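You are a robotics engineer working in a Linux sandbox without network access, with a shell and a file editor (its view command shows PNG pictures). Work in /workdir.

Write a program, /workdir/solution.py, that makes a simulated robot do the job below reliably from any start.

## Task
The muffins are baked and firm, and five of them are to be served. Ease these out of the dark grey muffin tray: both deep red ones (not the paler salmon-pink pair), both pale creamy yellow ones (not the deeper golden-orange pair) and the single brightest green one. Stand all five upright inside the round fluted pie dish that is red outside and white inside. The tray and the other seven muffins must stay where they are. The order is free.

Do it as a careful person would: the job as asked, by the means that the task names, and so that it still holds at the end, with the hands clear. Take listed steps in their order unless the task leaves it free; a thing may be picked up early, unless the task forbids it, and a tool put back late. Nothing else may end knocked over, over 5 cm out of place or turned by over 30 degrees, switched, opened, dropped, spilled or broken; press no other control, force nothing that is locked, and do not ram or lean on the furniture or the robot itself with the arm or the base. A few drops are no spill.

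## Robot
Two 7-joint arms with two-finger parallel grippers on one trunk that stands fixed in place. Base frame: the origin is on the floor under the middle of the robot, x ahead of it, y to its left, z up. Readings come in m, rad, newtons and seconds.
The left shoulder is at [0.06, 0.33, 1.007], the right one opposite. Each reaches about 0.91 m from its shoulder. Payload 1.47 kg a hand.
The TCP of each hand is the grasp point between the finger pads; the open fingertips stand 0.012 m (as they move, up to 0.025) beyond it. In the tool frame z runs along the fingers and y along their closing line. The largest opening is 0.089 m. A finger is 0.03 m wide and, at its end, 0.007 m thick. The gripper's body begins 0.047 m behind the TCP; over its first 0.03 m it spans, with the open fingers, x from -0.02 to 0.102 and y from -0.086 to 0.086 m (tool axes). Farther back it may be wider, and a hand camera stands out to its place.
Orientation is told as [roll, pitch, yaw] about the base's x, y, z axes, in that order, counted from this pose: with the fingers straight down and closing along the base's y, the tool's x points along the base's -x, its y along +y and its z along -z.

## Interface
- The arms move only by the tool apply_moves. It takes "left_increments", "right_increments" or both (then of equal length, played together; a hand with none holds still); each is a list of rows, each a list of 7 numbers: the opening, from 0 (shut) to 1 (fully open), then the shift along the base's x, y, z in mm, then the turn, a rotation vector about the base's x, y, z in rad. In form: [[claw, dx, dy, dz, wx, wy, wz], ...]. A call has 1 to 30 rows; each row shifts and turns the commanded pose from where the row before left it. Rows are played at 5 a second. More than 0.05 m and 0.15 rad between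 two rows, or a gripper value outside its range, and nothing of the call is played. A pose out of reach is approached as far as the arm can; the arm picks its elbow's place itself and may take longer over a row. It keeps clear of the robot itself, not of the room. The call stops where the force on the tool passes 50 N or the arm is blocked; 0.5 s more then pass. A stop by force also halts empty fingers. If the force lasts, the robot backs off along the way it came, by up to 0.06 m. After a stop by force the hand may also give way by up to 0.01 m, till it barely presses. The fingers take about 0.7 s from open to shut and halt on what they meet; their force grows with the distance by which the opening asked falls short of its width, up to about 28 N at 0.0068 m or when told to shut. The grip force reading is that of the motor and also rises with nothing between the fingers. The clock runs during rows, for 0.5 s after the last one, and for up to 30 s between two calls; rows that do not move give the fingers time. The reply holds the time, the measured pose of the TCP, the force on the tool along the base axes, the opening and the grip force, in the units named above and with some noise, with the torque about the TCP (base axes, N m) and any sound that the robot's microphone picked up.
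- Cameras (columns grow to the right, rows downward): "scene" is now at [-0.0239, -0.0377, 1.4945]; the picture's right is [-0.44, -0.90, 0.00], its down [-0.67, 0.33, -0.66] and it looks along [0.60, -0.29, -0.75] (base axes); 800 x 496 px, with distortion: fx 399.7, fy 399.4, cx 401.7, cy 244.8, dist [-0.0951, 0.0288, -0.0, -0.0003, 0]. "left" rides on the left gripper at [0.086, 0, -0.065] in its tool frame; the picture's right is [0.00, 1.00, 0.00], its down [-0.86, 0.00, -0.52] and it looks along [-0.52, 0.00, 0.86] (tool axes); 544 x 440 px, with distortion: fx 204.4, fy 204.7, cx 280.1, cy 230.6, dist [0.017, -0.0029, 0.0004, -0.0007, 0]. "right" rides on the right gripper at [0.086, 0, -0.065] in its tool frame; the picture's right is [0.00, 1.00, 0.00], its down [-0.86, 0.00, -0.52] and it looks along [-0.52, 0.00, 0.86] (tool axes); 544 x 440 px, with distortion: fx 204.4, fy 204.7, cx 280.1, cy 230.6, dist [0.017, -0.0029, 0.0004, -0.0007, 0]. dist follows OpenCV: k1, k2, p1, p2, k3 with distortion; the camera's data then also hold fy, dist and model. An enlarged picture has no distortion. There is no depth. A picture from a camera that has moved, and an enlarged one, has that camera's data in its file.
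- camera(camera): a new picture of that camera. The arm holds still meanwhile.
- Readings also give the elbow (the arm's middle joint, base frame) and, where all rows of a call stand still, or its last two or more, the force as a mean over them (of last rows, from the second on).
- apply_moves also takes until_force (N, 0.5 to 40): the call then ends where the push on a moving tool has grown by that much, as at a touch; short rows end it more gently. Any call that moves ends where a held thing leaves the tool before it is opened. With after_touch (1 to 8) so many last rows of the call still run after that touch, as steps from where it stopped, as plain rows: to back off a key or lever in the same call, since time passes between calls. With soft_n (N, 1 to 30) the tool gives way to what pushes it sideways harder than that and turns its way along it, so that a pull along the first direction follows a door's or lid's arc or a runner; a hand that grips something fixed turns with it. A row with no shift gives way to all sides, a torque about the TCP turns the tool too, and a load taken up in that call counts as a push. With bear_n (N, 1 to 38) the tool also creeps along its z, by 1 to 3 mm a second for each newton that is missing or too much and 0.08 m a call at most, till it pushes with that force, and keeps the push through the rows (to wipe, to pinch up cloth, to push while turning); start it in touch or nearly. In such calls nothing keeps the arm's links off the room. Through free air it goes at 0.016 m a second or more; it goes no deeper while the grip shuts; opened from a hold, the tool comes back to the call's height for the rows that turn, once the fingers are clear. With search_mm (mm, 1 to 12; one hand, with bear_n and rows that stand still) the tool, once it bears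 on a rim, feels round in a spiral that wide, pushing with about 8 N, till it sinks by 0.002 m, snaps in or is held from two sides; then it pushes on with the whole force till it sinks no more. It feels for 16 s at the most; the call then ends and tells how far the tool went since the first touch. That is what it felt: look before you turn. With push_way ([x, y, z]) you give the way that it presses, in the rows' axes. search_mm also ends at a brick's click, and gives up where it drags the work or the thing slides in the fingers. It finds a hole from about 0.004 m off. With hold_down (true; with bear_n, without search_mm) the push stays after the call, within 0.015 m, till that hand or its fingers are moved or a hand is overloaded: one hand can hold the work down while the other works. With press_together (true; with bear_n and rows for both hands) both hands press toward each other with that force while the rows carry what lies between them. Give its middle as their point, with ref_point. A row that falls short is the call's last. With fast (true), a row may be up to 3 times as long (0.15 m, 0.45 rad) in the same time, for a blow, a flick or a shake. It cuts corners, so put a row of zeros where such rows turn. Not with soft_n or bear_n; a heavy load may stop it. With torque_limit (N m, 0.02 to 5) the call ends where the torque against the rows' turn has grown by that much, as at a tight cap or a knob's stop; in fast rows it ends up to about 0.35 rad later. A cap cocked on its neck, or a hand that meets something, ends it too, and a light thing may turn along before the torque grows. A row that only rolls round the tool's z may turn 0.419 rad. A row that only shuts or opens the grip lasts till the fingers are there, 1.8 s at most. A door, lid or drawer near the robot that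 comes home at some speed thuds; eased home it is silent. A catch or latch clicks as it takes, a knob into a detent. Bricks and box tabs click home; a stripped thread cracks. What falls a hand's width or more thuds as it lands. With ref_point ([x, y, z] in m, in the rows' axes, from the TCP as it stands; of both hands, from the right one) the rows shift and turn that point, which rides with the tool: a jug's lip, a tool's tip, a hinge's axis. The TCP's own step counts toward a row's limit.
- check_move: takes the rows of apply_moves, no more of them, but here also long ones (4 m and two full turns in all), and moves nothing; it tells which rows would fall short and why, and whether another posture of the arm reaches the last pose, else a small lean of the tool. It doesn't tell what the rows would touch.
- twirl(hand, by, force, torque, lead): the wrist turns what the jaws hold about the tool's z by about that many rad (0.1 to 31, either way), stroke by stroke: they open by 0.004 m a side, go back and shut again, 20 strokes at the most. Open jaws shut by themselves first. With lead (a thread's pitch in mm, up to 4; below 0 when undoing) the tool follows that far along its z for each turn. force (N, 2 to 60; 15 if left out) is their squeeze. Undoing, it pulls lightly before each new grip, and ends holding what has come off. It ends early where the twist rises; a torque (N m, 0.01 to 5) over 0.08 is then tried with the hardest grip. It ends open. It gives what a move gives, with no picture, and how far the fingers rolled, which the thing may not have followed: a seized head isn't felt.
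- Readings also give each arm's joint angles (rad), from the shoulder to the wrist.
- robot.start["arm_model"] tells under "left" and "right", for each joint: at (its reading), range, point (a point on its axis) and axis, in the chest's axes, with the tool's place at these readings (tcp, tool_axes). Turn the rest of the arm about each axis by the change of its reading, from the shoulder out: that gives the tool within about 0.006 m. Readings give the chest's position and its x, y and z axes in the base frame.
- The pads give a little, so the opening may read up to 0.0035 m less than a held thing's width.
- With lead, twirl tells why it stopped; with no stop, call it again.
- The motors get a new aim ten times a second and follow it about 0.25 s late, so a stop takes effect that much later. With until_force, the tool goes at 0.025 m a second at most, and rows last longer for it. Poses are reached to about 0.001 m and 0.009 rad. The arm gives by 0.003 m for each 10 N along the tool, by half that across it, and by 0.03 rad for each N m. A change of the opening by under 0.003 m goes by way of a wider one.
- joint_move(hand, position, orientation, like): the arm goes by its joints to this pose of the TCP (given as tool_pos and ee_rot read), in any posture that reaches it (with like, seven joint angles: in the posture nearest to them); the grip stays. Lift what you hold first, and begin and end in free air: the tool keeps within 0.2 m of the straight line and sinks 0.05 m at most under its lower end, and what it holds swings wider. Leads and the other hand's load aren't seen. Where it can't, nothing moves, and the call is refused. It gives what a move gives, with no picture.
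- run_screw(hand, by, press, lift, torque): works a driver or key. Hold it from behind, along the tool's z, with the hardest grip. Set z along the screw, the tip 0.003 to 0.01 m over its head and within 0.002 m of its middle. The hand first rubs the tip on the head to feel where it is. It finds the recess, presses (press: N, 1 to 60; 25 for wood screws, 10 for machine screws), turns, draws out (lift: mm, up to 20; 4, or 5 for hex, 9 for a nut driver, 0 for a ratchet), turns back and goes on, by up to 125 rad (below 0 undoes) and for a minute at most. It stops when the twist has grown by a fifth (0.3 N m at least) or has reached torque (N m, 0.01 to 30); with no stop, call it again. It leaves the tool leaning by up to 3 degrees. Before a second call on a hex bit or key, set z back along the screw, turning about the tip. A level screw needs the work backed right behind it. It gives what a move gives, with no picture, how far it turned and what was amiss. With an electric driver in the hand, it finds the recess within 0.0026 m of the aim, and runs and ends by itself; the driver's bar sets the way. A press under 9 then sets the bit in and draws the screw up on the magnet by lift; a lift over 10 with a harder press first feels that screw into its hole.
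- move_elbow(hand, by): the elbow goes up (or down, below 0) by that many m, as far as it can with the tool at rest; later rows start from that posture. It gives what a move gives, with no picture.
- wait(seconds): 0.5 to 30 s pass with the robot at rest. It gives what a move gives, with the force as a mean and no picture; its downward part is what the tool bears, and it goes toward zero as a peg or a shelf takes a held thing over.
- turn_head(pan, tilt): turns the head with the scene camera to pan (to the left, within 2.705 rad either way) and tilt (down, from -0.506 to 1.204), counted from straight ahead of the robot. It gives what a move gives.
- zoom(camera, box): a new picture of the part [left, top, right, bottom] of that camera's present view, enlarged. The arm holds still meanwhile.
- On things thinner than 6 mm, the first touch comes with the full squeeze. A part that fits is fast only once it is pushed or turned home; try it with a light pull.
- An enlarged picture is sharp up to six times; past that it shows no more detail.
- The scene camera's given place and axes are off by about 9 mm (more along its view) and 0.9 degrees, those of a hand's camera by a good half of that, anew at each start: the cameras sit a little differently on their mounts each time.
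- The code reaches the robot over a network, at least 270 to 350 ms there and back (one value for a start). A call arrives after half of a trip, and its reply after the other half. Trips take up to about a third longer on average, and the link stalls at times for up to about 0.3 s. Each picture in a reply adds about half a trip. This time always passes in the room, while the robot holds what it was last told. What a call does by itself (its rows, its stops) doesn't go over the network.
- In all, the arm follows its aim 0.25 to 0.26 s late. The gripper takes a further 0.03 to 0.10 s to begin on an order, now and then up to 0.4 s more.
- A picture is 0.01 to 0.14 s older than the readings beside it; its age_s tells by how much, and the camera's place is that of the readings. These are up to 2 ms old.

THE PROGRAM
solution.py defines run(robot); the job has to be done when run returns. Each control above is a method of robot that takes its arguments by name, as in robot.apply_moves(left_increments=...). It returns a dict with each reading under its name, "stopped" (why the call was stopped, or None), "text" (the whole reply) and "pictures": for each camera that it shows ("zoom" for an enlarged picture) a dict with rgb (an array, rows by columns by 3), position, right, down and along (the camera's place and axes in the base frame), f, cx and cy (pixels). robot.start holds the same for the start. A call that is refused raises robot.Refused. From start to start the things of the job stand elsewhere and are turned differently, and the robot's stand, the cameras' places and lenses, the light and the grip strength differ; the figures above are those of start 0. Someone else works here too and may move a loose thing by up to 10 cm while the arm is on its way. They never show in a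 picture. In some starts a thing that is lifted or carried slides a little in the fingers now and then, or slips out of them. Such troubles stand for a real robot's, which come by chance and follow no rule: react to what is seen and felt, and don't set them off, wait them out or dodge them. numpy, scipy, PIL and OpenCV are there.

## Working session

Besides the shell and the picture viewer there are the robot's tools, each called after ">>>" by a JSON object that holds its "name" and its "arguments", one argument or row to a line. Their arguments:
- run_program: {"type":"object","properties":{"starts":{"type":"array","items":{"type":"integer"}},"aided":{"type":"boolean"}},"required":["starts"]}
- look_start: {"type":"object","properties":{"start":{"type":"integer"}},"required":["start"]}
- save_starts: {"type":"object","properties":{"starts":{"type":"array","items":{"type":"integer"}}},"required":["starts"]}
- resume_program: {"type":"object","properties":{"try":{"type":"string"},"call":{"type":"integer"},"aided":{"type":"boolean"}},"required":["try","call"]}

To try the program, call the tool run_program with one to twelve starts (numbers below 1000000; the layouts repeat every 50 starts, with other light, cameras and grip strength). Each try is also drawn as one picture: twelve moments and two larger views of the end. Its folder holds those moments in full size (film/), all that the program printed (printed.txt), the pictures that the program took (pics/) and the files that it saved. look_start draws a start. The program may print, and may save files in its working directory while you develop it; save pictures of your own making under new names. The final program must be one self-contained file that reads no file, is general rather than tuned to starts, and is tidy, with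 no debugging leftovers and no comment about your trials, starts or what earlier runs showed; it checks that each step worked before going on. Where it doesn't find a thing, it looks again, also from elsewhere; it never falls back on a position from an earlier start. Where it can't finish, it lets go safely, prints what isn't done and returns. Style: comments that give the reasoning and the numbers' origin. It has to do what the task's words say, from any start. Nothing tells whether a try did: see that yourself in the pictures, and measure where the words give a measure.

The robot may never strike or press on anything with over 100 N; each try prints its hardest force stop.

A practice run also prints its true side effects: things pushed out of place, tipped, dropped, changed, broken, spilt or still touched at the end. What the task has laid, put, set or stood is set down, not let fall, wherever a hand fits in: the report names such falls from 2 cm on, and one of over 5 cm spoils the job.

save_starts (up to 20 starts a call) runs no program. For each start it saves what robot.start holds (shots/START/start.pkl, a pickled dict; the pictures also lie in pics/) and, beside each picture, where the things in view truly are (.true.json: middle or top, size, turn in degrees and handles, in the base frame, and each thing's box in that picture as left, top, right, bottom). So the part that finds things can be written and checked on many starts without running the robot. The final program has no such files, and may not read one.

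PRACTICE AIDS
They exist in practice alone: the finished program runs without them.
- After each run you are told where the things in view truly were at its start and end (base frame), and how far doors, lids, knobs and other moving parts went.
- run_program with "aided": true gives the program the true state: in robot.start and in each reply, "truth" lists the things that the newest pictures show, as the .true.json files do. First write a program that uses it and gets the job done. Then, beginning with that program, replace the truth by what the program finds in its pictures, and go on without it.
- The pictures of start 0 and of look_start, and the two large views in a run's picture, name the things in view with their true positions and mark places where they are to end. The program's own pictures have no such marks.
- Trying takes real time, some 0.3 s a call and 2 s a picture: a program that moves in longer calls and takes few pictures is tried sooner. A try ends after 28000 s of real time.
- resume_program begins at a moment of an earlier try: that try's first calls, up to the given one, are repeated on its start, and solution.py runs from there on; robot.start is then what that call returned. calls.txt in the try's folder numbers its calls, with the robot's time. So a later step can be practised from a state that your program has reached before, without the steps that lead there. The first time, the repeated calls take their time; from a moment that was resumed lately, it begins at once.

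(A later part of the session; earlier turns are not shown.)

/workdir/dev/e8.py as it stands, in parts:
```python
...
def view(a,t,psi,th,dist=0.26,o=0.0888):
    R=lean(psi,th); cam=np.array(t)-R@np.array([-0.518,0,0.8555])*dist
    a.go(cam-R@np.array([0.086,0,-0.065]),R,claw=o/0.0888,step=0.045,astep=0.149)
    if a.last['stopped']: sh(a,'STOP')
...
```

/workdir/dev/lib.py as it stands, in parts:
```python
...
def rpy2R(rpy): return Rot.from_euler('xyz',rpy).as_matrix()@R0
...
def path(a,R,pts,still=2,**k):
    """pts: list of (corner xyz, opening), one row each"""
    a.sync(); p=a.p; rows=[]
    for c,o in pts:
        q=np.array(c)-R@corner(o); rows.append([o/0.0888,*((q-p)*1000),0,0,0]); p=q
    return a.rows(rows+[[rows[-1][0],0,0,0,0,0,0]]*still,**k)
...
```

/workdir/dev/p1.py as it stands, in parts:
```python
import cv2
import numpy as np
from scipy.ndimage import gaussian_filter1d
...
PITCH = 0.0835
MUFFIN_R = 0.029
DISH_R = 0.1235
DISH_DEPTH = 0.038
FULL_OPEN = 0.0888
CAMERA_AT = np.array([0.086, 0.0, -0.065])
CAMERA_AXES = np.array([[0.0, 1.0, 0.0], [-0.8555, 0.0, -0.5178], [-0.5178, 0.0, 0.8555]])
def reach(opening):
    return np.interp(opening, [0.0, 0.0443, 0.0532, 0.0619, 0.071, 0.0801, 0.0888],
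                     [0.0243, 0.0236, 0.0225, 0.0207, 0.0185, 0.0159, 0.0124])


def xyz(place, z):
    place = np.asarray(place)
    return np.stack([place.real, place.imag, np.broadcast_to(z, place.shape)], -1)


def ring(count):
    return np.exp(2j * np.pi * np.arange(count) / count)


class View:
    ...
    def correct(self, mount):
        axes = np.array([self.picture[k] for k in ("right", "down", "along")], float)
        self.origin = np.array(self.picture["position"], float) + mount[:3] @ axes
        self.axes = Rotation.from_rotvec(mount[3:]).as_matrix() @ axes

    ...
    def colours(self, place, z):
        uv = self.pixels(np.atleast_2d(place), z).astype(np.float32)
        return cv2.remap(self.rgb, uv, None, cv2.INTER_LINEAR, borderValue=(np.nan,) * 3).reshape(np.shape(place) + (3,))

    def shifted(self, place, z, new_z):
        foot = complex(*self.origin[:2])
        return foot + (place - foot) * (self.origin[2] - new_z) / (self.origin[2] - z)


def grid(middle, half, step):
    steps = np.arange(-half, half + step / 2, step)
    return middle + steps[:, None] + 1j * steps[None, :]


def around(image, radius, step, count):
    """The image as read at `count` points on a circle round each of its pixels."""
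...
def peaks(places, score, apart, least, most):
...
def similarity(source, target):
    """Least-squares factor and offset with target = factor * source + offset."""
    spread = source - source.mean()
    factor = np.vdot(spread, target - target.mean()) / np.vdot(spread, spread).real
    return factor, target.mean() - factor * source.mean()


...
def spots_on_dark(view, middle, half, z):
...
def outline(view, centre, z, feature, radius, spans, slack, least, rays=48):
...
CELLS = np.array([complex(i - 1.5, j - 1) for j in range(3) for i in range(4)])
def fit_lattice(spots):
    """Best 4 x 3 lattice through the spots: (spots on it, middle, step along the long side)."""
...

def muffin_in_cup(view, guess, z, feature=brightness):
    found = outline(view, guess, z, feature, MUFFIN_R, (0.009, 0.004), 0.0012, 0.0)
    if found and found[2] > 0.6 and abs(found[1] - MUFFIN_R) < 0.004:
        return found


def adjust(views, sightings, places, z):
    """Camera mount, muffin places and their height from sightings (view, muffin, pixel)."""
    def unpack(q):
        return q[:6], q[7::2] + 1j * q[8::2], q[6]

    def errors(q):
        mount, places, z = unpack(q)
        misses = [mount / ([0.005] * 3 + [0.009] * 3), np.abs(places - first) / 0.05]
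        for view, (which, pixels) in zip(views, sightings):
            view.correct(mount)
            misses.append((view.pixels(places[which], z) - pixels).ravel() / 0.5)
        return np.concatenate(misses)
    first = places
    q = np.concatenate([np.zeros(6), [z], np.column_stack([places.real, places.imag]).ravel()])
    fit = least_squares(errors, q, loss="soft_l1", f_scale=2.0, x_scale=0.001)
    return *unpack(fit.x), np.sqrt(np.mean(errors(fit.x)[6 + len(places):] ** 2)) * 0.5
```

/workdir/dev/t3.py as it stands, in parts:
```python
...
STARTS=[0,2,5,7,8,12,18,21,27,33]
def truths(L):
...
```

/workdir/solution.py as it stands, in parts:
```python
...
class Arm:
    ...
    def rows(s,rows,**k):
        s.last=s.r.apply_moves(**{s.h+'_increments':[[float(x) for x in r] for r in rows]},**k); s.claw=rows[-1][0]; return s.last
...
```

```bash
cd /workdir && cut -c1-150 runs/010_start8/printed.txt | head -30; cut -c1-150 runs/010_start1/printed.txt | head -14
```

```text
VARIANT E
red muffin
in      cz 0.9843 F [-0.7, 0.8, 5.4] o 0.0507 gf 1.0 | m [  1  -2 984] top 1.002 REL 0.3 | tin [ 0  0 -3] 0 
shut    cz 0.9824 F [0.4, -0.8, 8.0] o 0.0421 gf 3.7 | m [  1  -1 985] top 1.003 REL -2.6 | tin [ 0  0 -1] 0 
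out     cz 0.9943 F [-0.3, -0.1, 0.4] o 0.0646 gf 0.1 | m [ -2   0 988] top 1.006 REL 6.3 | tin [-2  1  0] 0 
in      cz 0.9833 F [-1.6, 0.5, 4.1] o 0.0495 gf 0.3 | m [ -1  -1 985] top 1.003 REL -1.7 | tin [-2  1 -1] 0 
shut    cz 0.9816 F [-1.1, 1.0, 5.1] o 0.0423 gf 2.8 | m [  0  -1 985] top 1.003 REL -3.4 | tin [-2  1 -2] 0 
lift    cz 1.0197 F [0.2, 0.3, -0.2] o 0.0419 gf 2.1 | m [   1   -1 1019] top 1.037 REL 0.7 | tin [-2  1  0] 0 
hold    cz 1.0194 F [0.4, 0.7, -0.7] o 0.0419 gf 1.5 | m [   1   -1 1018] top 1.036 REL 1.4 | tin [-2  1  0] 0 
real 124.28582787513733
red muffin
in      cz 0.9845 F [0.1, 0.0, 4.3] o 0.0493 gf 1.8 | m [  1   0 985] top 1.002 REL -0.5 | tin [-2  0  0] 1 
shut    cz 0.9812 F [1.1, -0.9, 4.5] o 0.0432 gf 2.5 | m [  1   1 983] top 1.000 REL -1.8 | tin [-2  0  2] 2 
out     cz 0.9967 F [0.7, 0.8, 0.3] o 0.0639 gf 0.2 | m [ -2   0 988] top 1.005 REL 8.7 | tin [-3  1  0] 0 
in      cz 0.9829 F [-1.0, 1.1, 4.0] o 0.0501 gf 0.0 | m [ -2  -1 985] top 1.002 REL -2.1 | tin [-3  1 -2] 0 
shut    cz 0.9816 F [-0.7, -0.1, 4.8] o 0.0433 gf 2.5 | m [ -2  -1 984] top 1.002 REL -2.4 | tin [-3  1  0] 1 
lift    cz 1.0187 F [0.0, 0.9, 0.0] o 0.0428 gf 1.8 | m [  -2   -1 1017] top 1.035 REL 1.7 | tin [-3  1  0] 0 
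hold    cz 1.0185 F [-0.2, 0.6, 0.0] o 0.0428 gf 1.5 | m [  -2   -1 1016] top 1.034 REL 2.5 | tin [-3  1  0] 0 
real 245.6907901763916
bright green muffin
in      cz 0.9850 F [1.5, -0.5, 4.5] o 0.0505 gf 0.2 | m [  0  -1 985] top 1.003 REL -0.0 | tin [-3  0 -3] 0 
shut    cz 0.9821 F [-0.3, -0.1, 6.6] o 0.0423 gf 3.4 | m [  0   0 985] top 1.004 REL -2.9 | tin [-3  0 -1] 0 
out     cz 0.9953 F [-0.9, 0.5, 0.1] o 0.0642 gf 0.0 | m [ -3   1 988] top 1.007 REL 7.3 | tin [-5  1  0] 0 
in      cz 0.9825 F [-1.3, 1.0, 4.1] o 0.0500 gf 0.2 | m [ -2   0 985] top 1.004 REL -2.5 | tin [-5  1 -2] 0 
shut    cz 0.9821 F [-0.6, 0.8, 4.1] o 0.0427 gf 2.5 | m [ -1   0 985] top 1.004 REL -2.9 | tin [-5  1 -1] 0 
lift    cz 1.0193 F [0.1, -0.8, -0.4] o 0.0422 gf 1.9 | m [  -1    0 1019] top 1.038 REL 0.3 | tin [-5  1  0] 0 
hold    cz 1.0191 F [-0.8, 0.0, 0.6] o 0.0422 gf 1.8 | m [  -1    0 1018] top 1.037 REL 1.1 | tin [-5  1  0] 0 
real 345.599497795105
VARIANT A
red muffin
in      cz 0.9844 F [-0.1, -0.3, 5.3] o 0.0480 gf 1.5 | m [  0  -1 986] top 1.004 REL -1.6 | tin [0 0 0] 0 
shut    cz 0.9828 F [0.1, -0.7, 7.0] o 0.0426 gf 3.4 | m [  0  -1 985] top 1.003 REL -2.2 | tin [0 0 0] 0 
lift    cz 1.0173 F [0.5, -0.6, -0.8] o 0.0418 gf 1.6 | m [   0    0 1015] top 1.033 REL 2.3 | tin [0 0 0] 0 
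hold    cz 1.0170 F [-0.7, 0.8, -0.1] o 0.0418 gf 1.9 | m [   0    0 1014] top 1.032 REL 3.0 | tin [0 0 0] 0 
real 79.29681277275085
red muffin
in      cz 0.9850 F [0.1, 0.7, 4.5] o 0.0502 gf 1.1 | m [  0   1 985] top 1.002 REL 0.0 | tin [-2  0  0] 1 
shut    cz 0.9809 F [0.2, 0.2, 4.4] o 0.0429 gf 3.0 | m [  0   0 983] top 1.001 REL -2.1 | tin [-2  1  1] 2 
lift    cz 1.0174 F [1.1, -0.2, -0.4] o 0.0416 gf 1.8 | m [  -1   -1 1015] top 1.032 REL 2.4 | tin [-2  0  0] 0 
hold    cz 1.0179 F [0.0, -0.4, 0.1] o 0.0416 gf 1.1 | m [  -1   -1 1015] top 1.032 REL 2.9 | tin [-2  0  0] 0 
real 166.46241068840027
bright green muffin
```

```bash
cd /workdir && cat >> dev/p1.py <<'E'


def tint(rgb):
    return np.log(rgb[..., 1:] / rgb[..., :1])


def whiteness(rgb):
    return np.log(rgb.min(-1))


def dish_guesses(view, middle, half, z):
    step = 0.005
    places = grid(middle, half + DISH_R, step)
    rgb = cv2.GaussianBlur(view.colours(places, z), (3, 3), 0)
    white = whiteness(rgb)
    inside = np.where(np.log(rgb.max(-1)) - white > 0.45, -np.inf, white)
    edge = np.clip(around(inside, DISH_R - 0.009, step, 40) - around(white, DISH_R + 0.011, step, 40), -0.15, 0.4) / 0.4
    score = np.nansum(edge, 0) / np.maximum(np.isfinite(edge).sum(0), 16)
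    score = cv2.GaussianBlur(score, (3, 3), 0)
    return peaks(places, score, 0.06, 0.4, 4)


def dish_rim(view, guess, z):
    found = outline(view, guess, z, whiteness, DISH_R, (0.018, 0.009), 0.004, 0.0, rays=96)
    if found and found[2] > max(0.3, 0.7 * found[3]) and abs(found[1] - DISH_R) < 0.012:
        return found


def red_outside(view, centre, z):
    toward = complex(*view.origin[:2]) - centre
    wall = centre + 0.115 * toward / abs(toward) * np.exp(1j * np.linspace(-0.9, 0.9, 15))
    return np.mean(tint(view.colours(wall, z - 0.018))[:, 0] < -0.7)
E
cat > dev/t5.py <<'E'
import sys; sys.path.insert(0,'dev')
from t3 import *
from lib import rpy2R
CAL=pickle.load(open('dev/cal.pkl','rb'))
O=[]
for n in STARTS:
    L=pickle.load(open(f'runs/011_start{n}/log.pkl','rb')); mount,z=CAL[n]; z+=0.0015-0.012
    dish=complex(*[t for d in L for t in d['truth'] if t['name']=='pie dish' and 'top' in t][0]['top'][:2]); out=''
    for d in L:
        if 'right' in d['pictures']:
            R=rpy2R(d['right_ee_rot']); O.append(R.T@(np.array(d['pictures']['right']['position'])-d['right_tool_pos']))
        if d['tag'] in('start','scene','dishlow','dish'):
            v=View(d['pictures']['scene']) if 'scene' in d['pictures'] else View(d['pictures']['right'],mount,d['right_opening'])
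            t=time.time(); G=dish_guesses(v,0.5-0.3j if 'scene' in d['pictures'] else dish,0.7 if 'scene' in d['pictures'] else 0.2,z); out+=' | %s %d'%(d['tag'],len(G))
            for g in G:
                f=dish_rim(v,g,z)
                if f: out+=' [%.0f r%.1f %.2f/%.2f red %.1f]'%(abs(f[0]-dish)*1000,f[1]*1000,f[2],f[3],red_outside(v,f[0],z))
    print(n,out)
O=np.array(O).reshape(10,-1,3)*1000; print(np.round(O.mean(0),1),np.round(O.std(0),1))
E
python -W ignore dev/t5.py
```

```text
0  | start 4 [22 r125.9 0.98/1.00 red 1.0] | scene 4 [19 r126.4 0.95/1.00 red 1.0] | dishlow 4 [2 r127.5 0.59/0.59 red 0.0] | dish 2 [1 r127.1 0.83/0.83 red 0.0]
2  | start 4 [4 r129.5 1.00/1.00 red 0.7] | scene 4 [7 r130.6 0.99/1.00 red 0.5] | dishlow 3 [1 r127.4 0.57/0.57 red 0.0] | dish 3 [1 r126.9 0.81/0.81 red 0.0]
5  | start 4 [17 r125.6 0.97/1.00 red 1.0] | scene 4 [26 r124.4 1.00/1.00 red 1.0] | dishlow 3 [1 r127.4 0.58/0.58 red 0.0] | dish 2 [1 r127.2 0.85/0.85 red 0.0]
7  | start 4 [52 r120.9 1.00/1.00 red 0.9] | scene 4 [51 r120.7 0.97/1.00 red 0.9] | dishlow 2 [0 r127.5 0.58/0.58 red 0.0] | dish 2 [1 r127.3 0.83/0.83 red 0.0]
8  | start 4 [19 r124.3 0.90/1.00 red 1.0] | scene 4 [14 r125.5 1.00/1.00 red 0.9] | dishlow 3 [1 r127.1 0.58/0.58 red 0.0] | dish 2 [0 r126.8 0.83/0.83 red 0.0]
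12  | start 4 [11 r129.4 1.00/1.00 red 0.5] | scene 4 [23 r131.0 1.00/1.00 red 0.1] | dishlow 2 [0 r127.7 0.56/0.56 red 0.0] | dish 3 [1 r127.2 0.80/0.81 red 0.0]
18  | start 4 | scene 4 | dishlow 1 [1 r127.4 0.57/0.57 red 0.0] | dish 2 [1 r127.3 0.84/0.84 red 0.0]
21  | start 4 [19 r127.9 0.96/1.00 red 0.9] | scene 4 [21 r125.6 0.98/1.00 red 1.0] | dishlow 4 [1 r127.1 0.59/0.59 red 0.0] | dish 2 [1 r127.3 0.82/0.83 red 0.0]
27  | start 4 [25 r133.3 0.90/1.00 red 0.3] | scene 4 [25 r131.6 0.90/1.00 red 0.6] [613 r116.0 0.49/0.69 red 0.0] | dishlow 1 [1 r127.8 0.59/0.59 red 0.0] | dish 2 [0 r127.4 0.83/0.83 red 0.0]
33  | start 4 [32 r122.8 0.98/1.00 red 0.9] | scene 4 [45 r120.7 1.00/1.00 red 0.8] | dishlow 2 [2 r127.3 0.59/0.59 red 0.0] | dish 3 [1 r126.8 0.86/0.86 red 0.0]
[[ 86.5   0.3 -64.7]
 [ 86.7   0.2 -64.7]
 [ 86.9   0.  -64.7]
 [ 86.3  -0.3 -64.6]
 [ 86.3  -0.1 -64.6]
 [ 86.4  -0.2 -64.7]
 [ 86.   -0.3 -64.9]
 [ 86.4  -0.  -65. ]] [[0.5 0.5 0.1]
 [0.5 0.4 0.4]
 [0.4 0.7 0.1]
 [0.6 0.5 0.3]
 [0.5 0.6 0.4]
 [0.5 0.5 0.6]
 [0.3 0.7 0.4]
 [0.3 0.3 0.4]]
```

```bash
cd /workdir && python - <<'E'
s=open('dev/p1.py').read()
s=s.replace("DISH_R = 0.1235","DISH_R = 0.127").replace("MUFFIN_R = 0.029","MUFFIN_R = 0.031")
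a=s.index("def red_outside")
s=s[:a]+'''def red_outside(view, centre, z):
    toward = complex(*view.origin[:2]) - centre
    rays = toward / abs(toward) * np.exp(1j * np.linspace(-0.9, 0.9, 15))
    wall = view.colours(centre + rays[:, None] * (DISH_R + np.linspace(0, 0.02, 11)), z)
    return (tint(wall)[..., 0] < -0.6).any(1).mean()


def red_dish(view, middle, half, z):
    for level in (z, z - 0.025, z + 0.025):
        for guess in dish_guesses(view, middle, half, level):
            found = dish_rim(view, guess, level)
            if found:
                true_z = view.origin[2] - (view.origin[2] - level) * DISH_R / found[1]
                centre = view.shifted(found[0], level, true_z)
                if red_outside(view, centre, true_z) > 0.5:
                    return centre
'''
open('dev/p1.py','w').write(s)
E
cat > dev/t6.py <<'E'
import sys; sys.path.insert(0,'dev')
from t3 import *
out=[]
for n in range(40):
    s=pickle.load(open(f'shots/{n}/start.pkl','rb')); T=json.load(open(f'shots/{n}/pics/000_scene.true.json'))['things']
    d=[t for t in T if t['name']=='pie dish']; dish=complex(*d[0].get('top',d[0].get('centre'))[:2]) if d else np.nan
    t=time.time(); c=red_dish(View(s['pictures']['scene']),0.5-0.3j,0.7,0.985)
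    out.append('%d:%s'%(n,'none' if c is None else '%.0f'%(abs(c-dish)*1000)))
print(' '.join(out),time.time()-t); out=[]
for n in STARTS:
    L=pickle.load(open(f'runs/011_start{n}/log.pkl','rb'))
    dish=complex(*[t for d in L for t in d['truth'] if t['name']=='pie dish' and 'top' in t][0]['top'][:2])
    c=red_dish(View([d for d in L if d['tag']=='scene'][0]['pictures']['scene']),0.5-0.3j,0.7,0.985)
    out.append('%d:%s'%(n,'none' if c is None else '%.0f'%(abs(c-dish)*1000)))
print(' '.join(out)); print([d['right_ee_rot'] for d in L])
E
python -W ignore dev/t6.py
```

```text
0:18 1:8 2:17 3:16 4:11 5:8 6:9 7:15 8:11 9:13 10:27 11:15 12:7 13:19 14:21 15:none 16:27 17:10 18:22 19:20 20:12 21:15 22:9 23:16 24:12 25:31 26:6 27:15 28:9 29:9 30:2 31:27 32:13 33:14 34:22 35:4 36:13 37:24 38:12 39:20 0.1555919647216797
0:16 2:17 5:10 7:11 8:9 12:7 18:7 21:22 27:6 33:11
[[0.0, 0.0, 0.0], [0.002, 0.089, -0.085], [-0.005, 0.312, -1.188], [-0.001, 0.541, -2.276], [-0.001, 0.541, -2.276], [0.005, 0.787, -2.264], [0.005, 0.786, -2.263], [0.0, 0.784, 2.552], [-0.004, 0.615, 2.546]]
```

```bash
cd /workdir && cat > dev/t7.py <<'E'
import sys; sys.path.insert(0,'dev')
from t3 import *
ims=[]
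for n in [12,7]:
    L=pickle.load(open(f'runs/009_start{n}/log.pkl','rb')); U=truths(L[:3]); 
    d=L[2]; v=View(d['pictures']['right']); disc=(ring(16)[:,None]*np.array([0.007,0.012,0.016,0.02])).ravel()
    C={}
    for u in U: C.setdefault(u['name'].split()[0],[]).append(np.nanmedian(tint(v.colours(complex(*u['centre'][:2])+disc,1.003)),0))
    C={k:np.mean(c,0) for k,c in C.items()}; print(C, [d['tag'] for d in L])
    for d in L:
        if d['tag'] in ('dish3','placed3','dish4','end'):
            v=View(d['pictures']['right']); rgb=cv2.GaussianBlur(v.rgb,(0,0),1.2)
            D=np.stack([np.linalg.norm(tint(rgb)-C[k],axis=-1) for k in ('red','bright','yellow')],-1)
            ims.append(np.vstack([d['pictures']['right']['rgb'],(np.clip(1-D/0.3,0,1)*255).astype('u1')]))
ims=[cv2.resize(i,None,fx=0.7,fy=0.7,interpolation=cv2.INTER_AREA) for i in ims]
cv2.imwrite('dev/m.png',np.hstack(ims[1:6])[...,::-1])
E
python -W ignore dev/t7.py
```

```text
{'bright': array([ 0.30185786, -0.1783036 ], dtype=float32), 'yellow': array([-0.0880879 , -0.39703164], dtype=float32), 'red': array([-0.61743987, -0.7743721 ], dtype=float32), 'pink': array([-0.32653123, -0.58156645], dtype=float32), 'pale': array([ 0.09982379, -0.31940117], dtype=float32), 'olive': array([ 0.04241401, -0.20335045], dtype=float32), 'orange': array([-0.15491991, -0.7011301 ], dtype=float32)} ['start', 's1', 's2', 'hover0', 'held0', 'hover1', 'held1', 'hover2', 'held2', 'dish2', 'placed2', 'hover3', 'held3', 'dish3', 'placed3', 'hover4', 'held4', 'dish4', 'placed4', 'end', 'endz']
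{'bright': array([ 0.3083102 , -0.12175592], dtype=float32), 'yellow': array([-0.06348578, -0.30021036], dtype=float32), 'red': array([-0.5723799, -0.6693175], dtype=float32), 'pink': array([-0.29596624, -0.49758887], dtype=float32), 'olive': array([ 0.06016235, -0.12067638], dtype=float32), 'orange': array([-0.13657726, -0.6208088 ], dtype=float32), 'pale': array([ 0.10238627, -0.24436681], dtype=float32)} ['start', 's1', 's2', 'hover0', 'held0', 'hover1', 'held1', 'dish1', 'placed1', 'hover2', 'held2', 'dish2', 'placed2', 'hover3', 'held3', 'dish3', 'placed3', 'hover4', 'held4', 'dish4', 'placed4', 'end', 'endz']
```

View /workdir/dev/m.png

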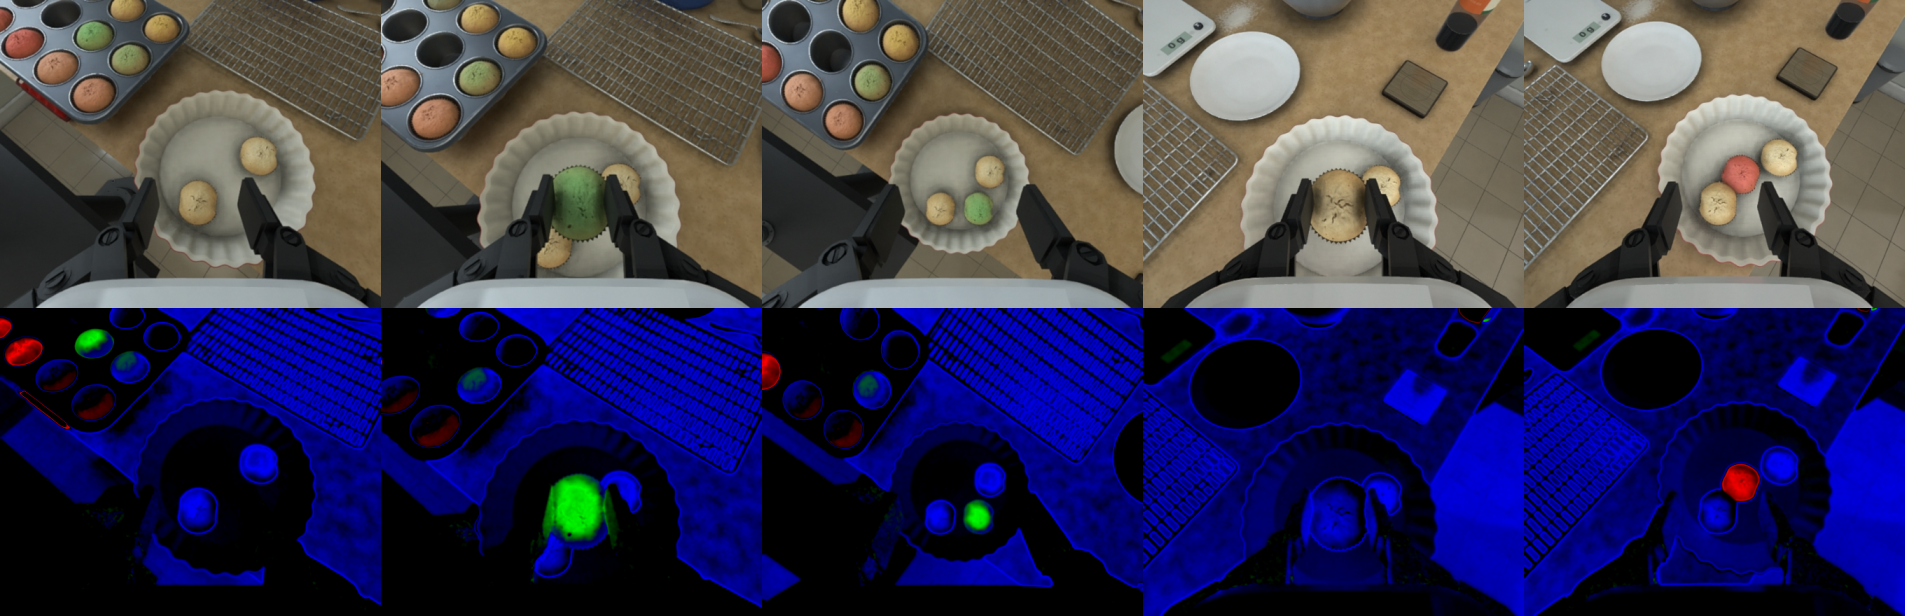

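```bash
cd /workdir && python - <<'E'
s=open('dev/p1.py').read()
s=s.replace("import cv2\n","from collections import namedtuple\nfrom itertools import combinations\n\nimport cv2\n",1)
s+='''

DISC = np.outer(ring(16), [0.006, 0.011, 0.015, 0.019]).ravel()


def tint_at(view, place, z):
    tints = tint(view.colours(place + DISC, z + 0.006))
    seen = np.isfinite(tints).all(1)
    return np.median(tints[seen], 0) if seen.mean() > 0.4 else np.full(2, np.nan)


def choose(tints):
    order = np.argsort(tints[:, 0])
    warm = order[4:8][np.argsort(tints[order[4:8], 1])]
    gaps = [*np.diff(tints[order, 0])[[1, 3, 7, 10]], tints[warm[2], 1] - tints[warm[1], 1]]
    if np.isfinite(tints).all() and min(gaps) > 0.03:
        return {"red": list(order[:2]), "yellow": list(warm[2:]), "green": [order[-1]]}


def saturation(rgb):
    return np.log(rgb.max(-1) / rgb.min(-1))


def muffins_on_white(view, centre, z):
    step = 0.002
    places = grid(centre, DISH_R, step)
    strong = saturation(cv2.GaussianBlur(view.colours(places, z), (5, 5), 0))
    within = (np.abs(places - centre) < DISH_R - 0.01) & np.isfinite(strong)
    if within.sum() < 500:
        return []
    white = np.percentile(strong[within], 25)
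    coloured = (within & (strong > white + 0.14)).astype(np.uint8)
    coloured = cv2.morphologyEx(coloured, cv2.MORPH_CLOSE, np.ones((3, 3), np.uint8))
    depth = cv2.GaussianBlur(cv2.distanceTransform(coloured, cv2.DIST_L2, 5) * step, (5, 5), 0)
    found = []
    for guess in peaks(places, depth, 0.04, 0.012, 7):
        fit = outline(view, guess, z, saturation, MUFFIN_R, (0.012, 0.006), 0.002, 0.0)
        found.append(fit if fit and abs(fit[0] - guess) < 0.015 else (guess, 0.0, 0.0, 0.0))
    return found
'''
open('dev/p1.py','w').write(s)
E
cat > dev/p2.py <<'E'


Pose = namedtuple("Pose", "place z heading lean opening")


class GiveUp(Exception):
    """The job cannot be carried on."""


def tool_axes(heading, lean):
    return Rotation.from_euler("ZY", [heading, -lean], degrees=True).as_matrix() @ np.diag([1.0, -1.0, -1.0])


def corner(opening):
    return np.array([-0.015, 0.0, reach(opening)])


def heading_at(place):
    offset = place - complex(0.06, -0.33)
    return np.degrees(np.angle(offset)) + np.interp(abs(offset), [0.45, 0.62], [50, 0])


class Arm:
    def __init__(self, robot):
        self.robot = robot
        self.mount = np.zeros(6)
        self._read(robot.start)
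        self.pose = self.measured()._replace(opening=FULL_OPEN)

    def _read(self, reply):
        self.tcp = np.array(reply["right_tool_pos"], float)
        self.axes = Rotation.from_euler("xyz", reply["right_ee_rot"]).as_matrix() @ np.diag([-1.0, 1.0, -1.0])
        self.opening = reply["right_opening"]
        self.grip = reply["right_gripper_force"]
        self.load = np.linalg.norm(reply["right_wrist_force"])
        self.stopped = reply.get("stopped")
        self.aim = self.tcp, self.axes

    def measured(self):
        x, y, z = self.tcp + self.axes @ corner(self.opening)
        heading = (np.degrees(np.arctan2(self.axes[0, 1], -self.axes[1, 1])) + 135) % 360 - 135
        return Pose(complex(x, y), z, heading, np.degrees(np.arcsin(self.axes[2, 0])), self.opening)

    def move(self, *waypoints, pace=0.04, rest=0, pressing=False, **options):
        poses = [self.pose]
        for change in waypoints:
            start = poses[-1]
            goal = start._replace(**{k: v for k, v in change.items() if k != "pace"})
            way = np.hypot(abs(goal.place - start.place), goal.z - start.z)
            turn = np.hypot(goal.heading - start.heading, goal.lean - start.lean)
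            count = int(np.ceil(max(way / change.get("pace", pace), turn / 7.5, 1) - 1e-6))
            poses += [Pose(*(a + (b - a) * k / count for a, b in zip(start[:4], goal)), goal.opening)
                      for k in range(1, count + 1)]
        poses = poses[1:] + poses[-1:] * rest
        rows, (tcp, axes) = [], self.aim
        for pose in poses:
            new_axes = tool_axes(pose.heading, pose.lean)
            new_tcp = xyz(pose.place, pose.z) - new_axes @ corner(pose.opening)
            turn = Rotation.from_matrix(new_axes @ axes.T).as_rotvec()
            rows.append([float(v) for v in (min(pose.opening / FULL_OPEN, 1), *(new_tcp - tcp) * 1000, *turn)])
            tcp, axes = new_tcp, new_axes
        for first in range(0, len(rows), 30):
            self._read(self.robot.apply_moves(right_increments=rows[first:first + 30], **options))
            if self.stopped:
                break
        self.pose = poses[-1]
        arrived = not self.stopped and np.linalg.norm(self.tcp - tcp) < 0.007
        if not arrived:
            self.pose = self.measured()._replace(opening=self.pose.opening)
        elif pressing:
            self.aim = tcp, axes
        return arrived

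    def look(self):
        return View(self.robot.camera(camera="right")["pictures"]["right"], self.mount, self.opening)

    def look_at(self, place, z, heading, lean, distance):
        axes = tool_axes(heading, lean)
        x, y, z = xyz(place, z) + axes @ (corner(FULL_OPEN) - CAMERA_AT - distance * CAMERA_AXES[2])
        self.move(dict(place=complex(x, y), z=z, heading=heading, lean=lean, opening=FULL_OPEN))
        return self.look()
E
cat > dev/p3.py <<'E'


LEAN = 45
WIDE = 0.064
PINCH = 0.044
HOLD = 0.047
GRIP_HEIGHT = 0.011
HOVER = 0.043
CARRY = 0.038
RIM_HEIGHT = 0.026
RING = 0.063
ENTRY = [(0.001, 0.061), (0.004, 0.061), (0.006, 0.0575), (0.009, 0.0575),
         (0.011, 0.054), (0.013, 0.054), (0.015, 0.0505), (0.016, 0.0505)]
RESEAT = False


class Job:
    def __init__(self, robot):
        self.robot = robot
        self.arm = Arm(robot)
        self.served = []

    def scene_views(self):
        for pan, tilt in [(-0.6, 0.7), (-0.1, 0.8), (-1.1, 0.7), (0.5, 0.7), (-0.5, 0.4)]:
            self.robot.turn_head(pan=pan, tilt=tilt)
            yield View(self.robot.camera(camera="scene")["pictures"]["scene"])

    def spot_tray(self):
        def views():
            pictures = self.robot.start["pictures"]
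            yield View(pictures["right"], opening=self.arm.opening)
            yield View(pictures["scene"])
            yield from self.scene_views()
        level = self.robot.start["chest position"][2]
        for view in views():
            count, middle, step = fit_lattice(spots_on_dark(view, 0.55 - 0.2j, 0.65, level))
            if count >= 7:
                z = view.origin[2] - (view.origin[2] - level) * PITCH / abs(step)
                return view.shifted(middle, level, z), z
        raise GiveUp("the muffin tray was not found")

    def survey(self):
        middle, z = self.spot_tray()
        for attempt in range(4):
            facing = heading_at(middle)
            views = [self.arm.look_at(middle, z, heading, lean, distance) for heading, lean, distance in
                     [(170, 8, 0.27), ((170 + facing) / 2, 20, 0.25), (facing, 31, 0.29), (facing, LEAN, 0.19)]]
            count, found, step = fit_lattice(spots_on_dark(views[2], middle, 0.35, z))
            if count < 7:
                continue
            middle, places = found, found + step * CELLS
            mount, places, level, error = calibrate(views, places, z)
            tints = np.nanmedian([[tint_at(view, p, level) for p in places] for view in views], 0)
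            self.wanted = choose(tints)
            if error < 0.5 and self.wanted:
                self.arm.mount, self.cups, self.tints = mount, places, tints
                self.rim_z, self.top = level, level + 0.0015
                self.in_cup = set(range(12))
                return
        raise GiveUp("the twelve muffins could not be told apart")

    def track_tray(self, view):
        fits = [muffin_in_cup(view, s, self.rim_z) for s in spots_on_dark(view, self.cups.mean(), 0.3, self.rim_z)]
        seen = [(f[0], tint_at(view, f[0], self.rim_z)) for f in fits if f]
        pairs = np.array([(self.cups[k], place) for k in range(12) for place, colour in seen
                          if np.linalg.norm(colour - self.tints[k]) < 0.12]).reshape(-1, 2)
        best = np.zeros(len(pairs), bool)
        for a, b in combinations(pairs, 2):
            if abs(a[0] - b[0]) > 0.05 and abs(abs(a[0] - b[0]) - abs(a[1] - b[1])) < 0.004:
                turn = np.exp(1j * np.angle((a[1] - b[1]) / (a[0] - b[0])))
                agree = np.abs((pairs[:, 0] - a[0]) * turn + a[1] - pairs[:, 1]) < 0.005
                best = max(best, agree, key=np.sum)
        unmoved = np.abs(pairs[:, 0] - pairs[:, 1]) < 0.008
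        if unmoved.sum() >= max(2, best.sum()):
            best = unmoved
        elif best.sum() < 4:
            return False
        source, target = pairs[best].T
        turn = np.exp(1j * np.angle(similarity(source, target)[0]))
        self.cups = (self.cups - source.mean()) * turn + target.mean()
        return True

    def look_over_tray(self):
        for shift, distance in [(0, 0.29), (0.06, 0.34), (-0.06j, 0.34), (0.06j, 0.34)]:
            middle = self.cups.mean() + shift
            view = self.arm.look_at(middle, self.top, heading_at(middle), 31, distance)
            if self.track_tray(view):
                return view
        raise GiveUp("the tray is no longer to be seen")

    def spot_dish(self):
        for view in self.scene_views():
            centre = red_dish(view, self.cups.mean(), 0.8, self.top)
            if centre is not None:
                return centre
        raise GiveUp("the pie dish was not found")

    def track_dish(self, view, half=0.15):
        for guess in dish_guesses(view, self.dish, half, self.dish_z):
            found = dish_rim(view, guess, self.dish_z)
            if found:
                return found

    def kind_of(self, colour):
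        return min(self.wanted, key=lambda kind: np.linalg.norm(colour - self.tints[self.wanted[kind]].mean(0)))

    def look_in_dish(self):
        for attempt in range(5):
            view = self.arm.look_at(self.dish, self.dish_z, heading_at(self.dish), 35, 0.25)
            found = self.track_dish(view, 0.2)
            if not found:
                self.look_over_tray()
                self.dish = self.spot_dish()
                continue
            z = view.origin[2] - (view.origin[2] - self.dish_z) * DISH_R / found[1]
            centre = view.shifted(found[0], self.dish_z, z)
            moved = abs(centre - self.dish)
            self.dish, self.dish_z = centre, z
            if moved < 0.035:
                z = self.dish_z - DISH_DEPTH + RIM_HEIGHT
                self.served = [(self.kind_of(tint_at(view, f[0], z)), f[0], f) for f in muffins_on_white(view, centre, z)]
                return
        raise GiveUp("the pie dish could not be seen from above")

    def junction(self, cup):
        step, middle = similarity(CELLS, self.cups)
        options = [CELLS[cup] + 0.5 * complex(i, j) for i in (-1, 1) for j in (-1, 1)]
        places = [middle + step * cell for cell in options if abs(cell.real) < 1.2 and abs(cell.imag) < 0.7]
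        return min(places, key=lambda p: abs(p - middle) + 0.1 * abs(p - self.dish))

    def hover_over_cup(self, cup):
        for attempt in range(4):
            self.arm.move(dict(place=self.cups[cup], z=self.top + HOVER, heading=heading_at(self.cups[cup]), lean=LEAN, opening=WIDE))
            view = self.arm.look()
            if not self.track_tray(view):
                self.look_over_tray()
            elif abs(self.cups[cup] - self.arm.pose.place) < 0.012:
                found = muffin_in_cup(view, self.cups[cup], self.rim_z)
                if found and np.linalg.norm(tint_at(view, found[0], self.rim_z) - self.tints[cup]) < 0.15:
                    return found[0]
                return None
        raise GiveUp("the tray does not stay in sight")

    def ease_out(self, cup):
        arm, top = self.arm, self.top
        for attempt in range(5):
            place = self.hover_over_cup(cup)
            if place is None:
                self.in_cup.discard(cup)
                return False
            arm.move(dict(place=place, z=top + 0.004), pace=0.015, rest=1)
            if not arm.move(*(dict(z=top - depth, opening=o) for depth, o in ENTRY), rest=1, pressing=True, until_force=11):
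                arm.move(dict(z=top + HOVER), pace=0.01)
                continue
            squeeze = [dict(z=top - 0.018, opening=PINCH), {}, {}]
            if RESEAT:
                squeeze += [dict(opening=0.049), {}, dict(opening=PINCH), {}, {}]
            arm.move(*squeeze, pressing=True)
            stand = self.junction(cup)
            arm.move(dict(z=top, pace=0.0045), dict(z=top + 0.029, pace=0.01))
            arm.move(dict(place=stand, pace=0.02), dict(z=top + 0.02, pace=0.005))
            arm.move(dict(opening=WIDE), rest=1)
            found = self.standing_under_hand(self.tints[cup], top)
            if found is not None:
                self.in_cup.discard(cup)
                return self.take(found, top)
            arm.move(dict(z=top + HOVER))
        return False

    def standing_under_hand(self, colour, base):
        view, z = self.arm.look(), base + RIM_HEIGHT
        found = outline(view, self.arm.pose.place, z, brightness, MUFFIN_R, (0.012, 0.005), 0.002, 0.0)
        print("   stand", found and np.round([abs(found[0] - self.arm.pose.place), *found[1:]], 4))
        if found and found[2] > 0.4 and abs(found[1] - MUFFIN_R) < 0.004 and np.linalg.norm(tint_at(view, found[0], z) - colour) < 0.25:
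            return found[0]

    def take(self, place, base):
        arm = self.arm
        arm.move(dict(place=place, z=base + GRIP_HEIGHT, pace=0.006), dict(opening=HOLD), rest=2)
        arm.move(dict(z=base + GRIP_HEIGHT + 0.008, pace=0.004), dict(z=self.top + CARRY, pace=0.015))
        return True

    def free_spot(self, heading):
        taken = np.array([place for _, place, _ in self.served], complex)
        best = None
        for turn in np.radians(np.arange(-36, 36, 2.0)):
            spots = self.dish + RING * np.exp(1j * (np.radians(heading) + turn)) * ring(5)[[0, 1, 4, 2, 3]]
            room = np.abs(spots[:, None] - taken).min(1, initial=0.074)
            free = room > 0.066
            score = (free.sum(), room[free].sum() - 0.002 * abs(turn))
            if free.any() and (best is None or score > best[0]):
                best = score, spots[free][0]
        if best:
            return best[1]
        spots = grid(self.dish, RING, 0.003).ravel()
        spots = spots[np.abs(spots - self.dish) < RING]
        return spots[np.abs(spots[:, None] - taken).min(1).argmax()]

    def holding(self, view, kind):
        here = self.arm.pose
        z = here.z - GRIP_HEIGHT + RIM_HEIGHT
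        found = outline(view, here.place, z, saturation, MUFFIN_R, (0.012, 0.005), 0.002, 0.0)
        colour = tint_at(view, here.place, z)
        print("   hold", found and np.round([abs(found[0] - here.place), *found[1:]], 4), np.round(colour - self.tints[self.wanted[kind]].mean(0), 2), self.arm.grip, self.arm.opening)
        return found and found[1] > 0.025

    def set_in_dish(self, kind):
        arm = self.arm
        for attempt in range(4):
            heading = heading_at(self.dish)
            spot = self.free_spot(heading)
            if not arm.move(dict(place=spot, z=self.top + CARRY, heading=heading), pace=0.035):
                return
            view = arm.look()
            if not self.holding(view, kind):
                return
            found = self.track_dish(view)
            if not found:
                continue
            shift = found[0] - self.dish
            self.dish += shift
            self.served = [(k, place + shift, f) for k, place, f in self.served]
            if abs(shift) > 0.01:
                continue
            floor = self.dish_z - DISH_DEPTH
            arm.move(dict(place=spot + shift, z=floor + 0.06), dict(z=floor + 0.007), pace=0.005, until_force=2)
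            print("   touch", round(arm.pose.z - floor, 4), arm.stopped)
            arm.move(dict(opening=0.062), rest=1)
            arm.move(dict(z=floor + 0.04, pace=0.012), dict(z=self.top + HOVER))
            return

    def missing(self):
        kinds = [kind for kind, _, _ in self.served]
        return {kind: len(cups) - kinds.count(kind) for kind, cups in self.wanted.items() if kinds.count(kind) < len(cups)}

    def work(self):
        self.survey()
        self.look_over_tray()
        self.dish, self.dish_z = self.spot_dish(), self.top - 0.012
        for _ in range(9):
            self.look_in_dish()
            print("dish", np.round(self.dish, 3), round(self.dish_z, 4), [(k[0], *np.round(f[1:3], 3).tolist()) for k, _, f in self.served])
            todo = [(cup, kind) for kind in self.missing() for cup in self.wanted[kind] if cup in self.in_cup]
            if not todo:
                return
            cup, kind = max(todo, key=lambda item: abs(CELLS[item[0]]))
            if self.ease_out(cup):
                self.set_in_dish(kind)
            self.arm.move(dict(z=max(self.arm.pose.z, self.top + HOVER)))


def run(robot):
    job = Job(robot)
    try:
        job.work()
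        print("missing", job.missing())
    except GiveUp as reason:
        print("Not done:", reason)
E
python - <<'E'
s=open('/workdir/dev/p1.py').read()
a=s.index("def adjust("); b=s.index("def tint(")
s=s[:a]+'''def calibrate(views, places, z):
    """Camera mount, muffin places, their height and the pixels left over, from several views."""
    def errors(q):
        misses = [q[:6] / ([0.005] * 3 + [0.009] * 3), (q[7:] - guess[7:]) / 0.05]
        for view, (which, pixels) in zip(views, sightings):
            view.correct(q[:6])
            misses.append((view.pixels((q[7::2] + 1j * q[8::2])[which], q[6]) - pixels).ravel() / 0.5)
        return np.concatenate(misses)

    q = guess = np.concatenate([np.zeros(6), [z], np.column_stack([places.real, places.imag]).ravel()])
    for rough in (True, False):
        sightings = []
        for view in views:
            starts = places
            if rough:
                spots = np.append(spots_on_dark(view, places.mean(), 0.25, z), np.inf)
                nearest = spots[np.abs(spots[:, None] - places).argmin(0)]
                starts = np.where(np.abs(nearest - places) < 0.03, nearest, places)
            fits = [muffin_in_cup(view, start, z) for start in starts]
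            which = [k for k, fit in enumerate(fits) if fit]
            if len(which) < 5:
                return q[:6], places, z, np.inf
            sightings.append((which, view.pixels(np.array([fits[k][0] for k in which]), z)))
        q = least_squares(errors, q, loss="soft_l1", f_scale=2.0, x_scale=0.001).x
        left = errors(q)[30:] * 0.5
        places, z = q[7::2] + 1j * q[8::2], q[6]
    return q[:6], places, z, np.sqrt(np.mean(left ** 2))


'''+s[b:]
s=s.replace("def muffin_in_cup(view, guess, z, feature=brightness):\n    found = outline(view, guess, z, feature,","def muffin_in_cup(view, guess, z):\n    found = outline(view, guess, z, brightness,")
open('/workdir/dev/p1.py','w').write(s)
E
cat > dev/wrap.py <<'E'


import pickle, sys, time, traceback
_run = run
_LOG = []
class _Proxy:
    def __init__(s, r):
        s._r = r; s.Refused = r.Refused; s.start = {k: v for k, v in r.start.items() if k != 'truth'}; _LOG.append(dict(r.start, call='start', who=''))
    def __getattr__(s, name):
        def f(**k):
            rep = getattr(s._r, name)(**k)
            who = [fr.name + ':%d' % fr.lineno for fr in traceback.extract_stack()[-6:-1] if fr.name not in ('run', 'move', 'look', '_run', '<listcomp>', '<module>')]
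            _LOG.append(dict(rep, call=name, args=k, who=who[-2:], real=time.time()))
            return {k: v for k, v in rep.items() if k != 'truth'}
        return f
def run(robot):
    import io, contextlib
    out = io.StringIO()
    if 'variant' in globals(): variant(robot)
    try:
        with contextlib.redirect_stdout(out): _run(_Proxy(robot))
    finally:
        pickle.dump(_LOG, open('log.pkl', 'wb')); open('out.txt', 'w').write(out.getvalue()); print(out.getvalue()[-200:])
E
cat > dev/var.py <<'E'

def variant(robot):
    global RESEAT
    RESEAT = int(round(robot.start['left_tool_pos'][2]*1e4)) % 2 == 0
    print('RESEAT', RESEAT)
E
cat dev/p1.py dev/p2.py dev/p3.py dev/wrap.py dev/var.py > solution.py
python - <<'E'
import sys,pickle,numpy as np; sys.path.insert(0,'/workdir')
import solution as S
for n in [0,7,12]:
    L=pickle.load(open(f'/workdir/runs/011_start{n}/log.pkl','rb'))
    class R: start=L[0]
    j=S.Job(R); m,z=j.spot_tray(); print(m,z,j.arm.pose, list(L[0].keys()) if n==0 else '')
    V=[S.View(d['pictures']['right'],opening=d['right_opening']) for d in L if d['tag'] in('v0','v1','v2','hover1')]
    c,f,st=S.fit_lattice(S.spots_on_dark(V[2],m,0.35,z)); mount,pl,lv,err=S.calibrate(V,f+st*S.CELLS,z)
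    T=np.nanmedian([[S.tint_at(v,p,lv) for p in pl] for v in V],0); w=S.choose(T); print(mount.round(4),lv,err,{k:np.round(pl[v],3) for k,v in w.items()})
    j.cups,j.tints,j.rim_z=pl.copy()+0.05,T,lv
    d=[d for d in L if d['tag']=='hover0'][0]; print(j.track_tray(S.View(d['pictures']['right'],mount,d['right_opening'])),np.abs(j.cups-pl).round(4))
    a=j.arm; a._read(d); print(a.measured())
E
```

```text
(0.5216576636208758-0.3213689306406554j) 0.9963962647364608 Pose(place=(0.37170000000000003-0.1609j), z=np.float64(1.1568), heading=np.float64(180.0), lean=np.float64(0.0), opening=0.0888) ['stopped', 'text', 'clock', 'left_tool_pos', 'left_ee_rot', 'left_wrist_force', 'left_ft_torque', 'left_opening', 'left_gripper_force', 'left_joint angles', 'left_elbow', 'right_tool_pos', 'right_ee_rot', 'right_wrist_force', 'right_ft_torque', 'right_opening', 'right_gripper_force', 'right_joint angles', 'right_elbow', 'chest position', 'chest axes', 'head pan, tilt', 'truth', 'pictures', 'arm_model', 'tag']
[-0.0022 -0.0015  0.0016  0.0048  0.008  -0.0024] 0.996123003275349 0.11707448592927583 {'red': array([0.435-0.288j, 0.434-0.205j]), 'yellow': array([0.518-0.205j, 0.519-0.288j]), 'green': array([0.519-0.372j])}
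True [0.0014 0.0012 0.001  0.0009 0.0014 0.0013 0.0012 0.001  0.0016 0.0014
 0.0013 0.0012]
Pose(place=(0.43600413969936574-0.20487860663089769j), z=np.float64(1.0407378324715806), heading=np.float64(50.033554863036926), lean=np.float64(44.80529957923039), opening=0.0642)
(0.5243016597498027-0.33330362782404444j) 0.986266774742099 Pose(place=(0.3572-0.1903j), z=np.float64(1.1749), heading=np.float64(180.0), lean=np.float64(0.0), opening=0.0888) 
[ 0.0004  0.0033 -0.0053 -0.0011 -0.0019 -0.003 ] 0.9957099068978372 0.131741490396649 {'red': array([0.437-0.288j, 0.437-0.204j]), 'yellow': array([0.521-0.204j, 0.52 -0.288j]), 'green': array([0.52-0.372j])}
True [0.0014 0.0014 0.0015 0.0015 0.0015 0.0015 0.0016 0.0016 0.0016 0.0017
 0.0017 0.0017]
Pose(place=(0.43704255855238483-0.20199229008886105j), z=np.float64(1.0383834399782457), heading=np.float64(50.062904531626884), lean=np.float64(45.0344826972827), opening=0.0638)
(0.5107680550124586-0.07706723237461052j) 0.9941272125452314 Pose(place=(0.3353-0.0084j), z=np.float64(1.229), heading=np.float64(180.0), lean=np.float64(0.0), opening=0.0888) 
[-0.0011  0.0058  0.0012  0.0038  0.0013  0.0005] 0.9948525504731457 0.12216392208163719 {'red': array([0.436-0.038j, 0.436+0.046j]), 'yellow': array([0.52+0.046j, 0.52-0.038j]), 'green': array([0.52-0.122j])}
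True [0.0008 0.0008 0.0007 0.0007 0.0008 0.0008 0.0008 0.0007 0.0008 0.0008
 0.0008 0.0007]
Pose(place=(0.4362482594115206+0.04605967725715146j), z=np.float64(1.0406589945762366), heading=np.float64(49.79358769395998), lean=np.float64(44.91989113825654), opening=0.0637)
```

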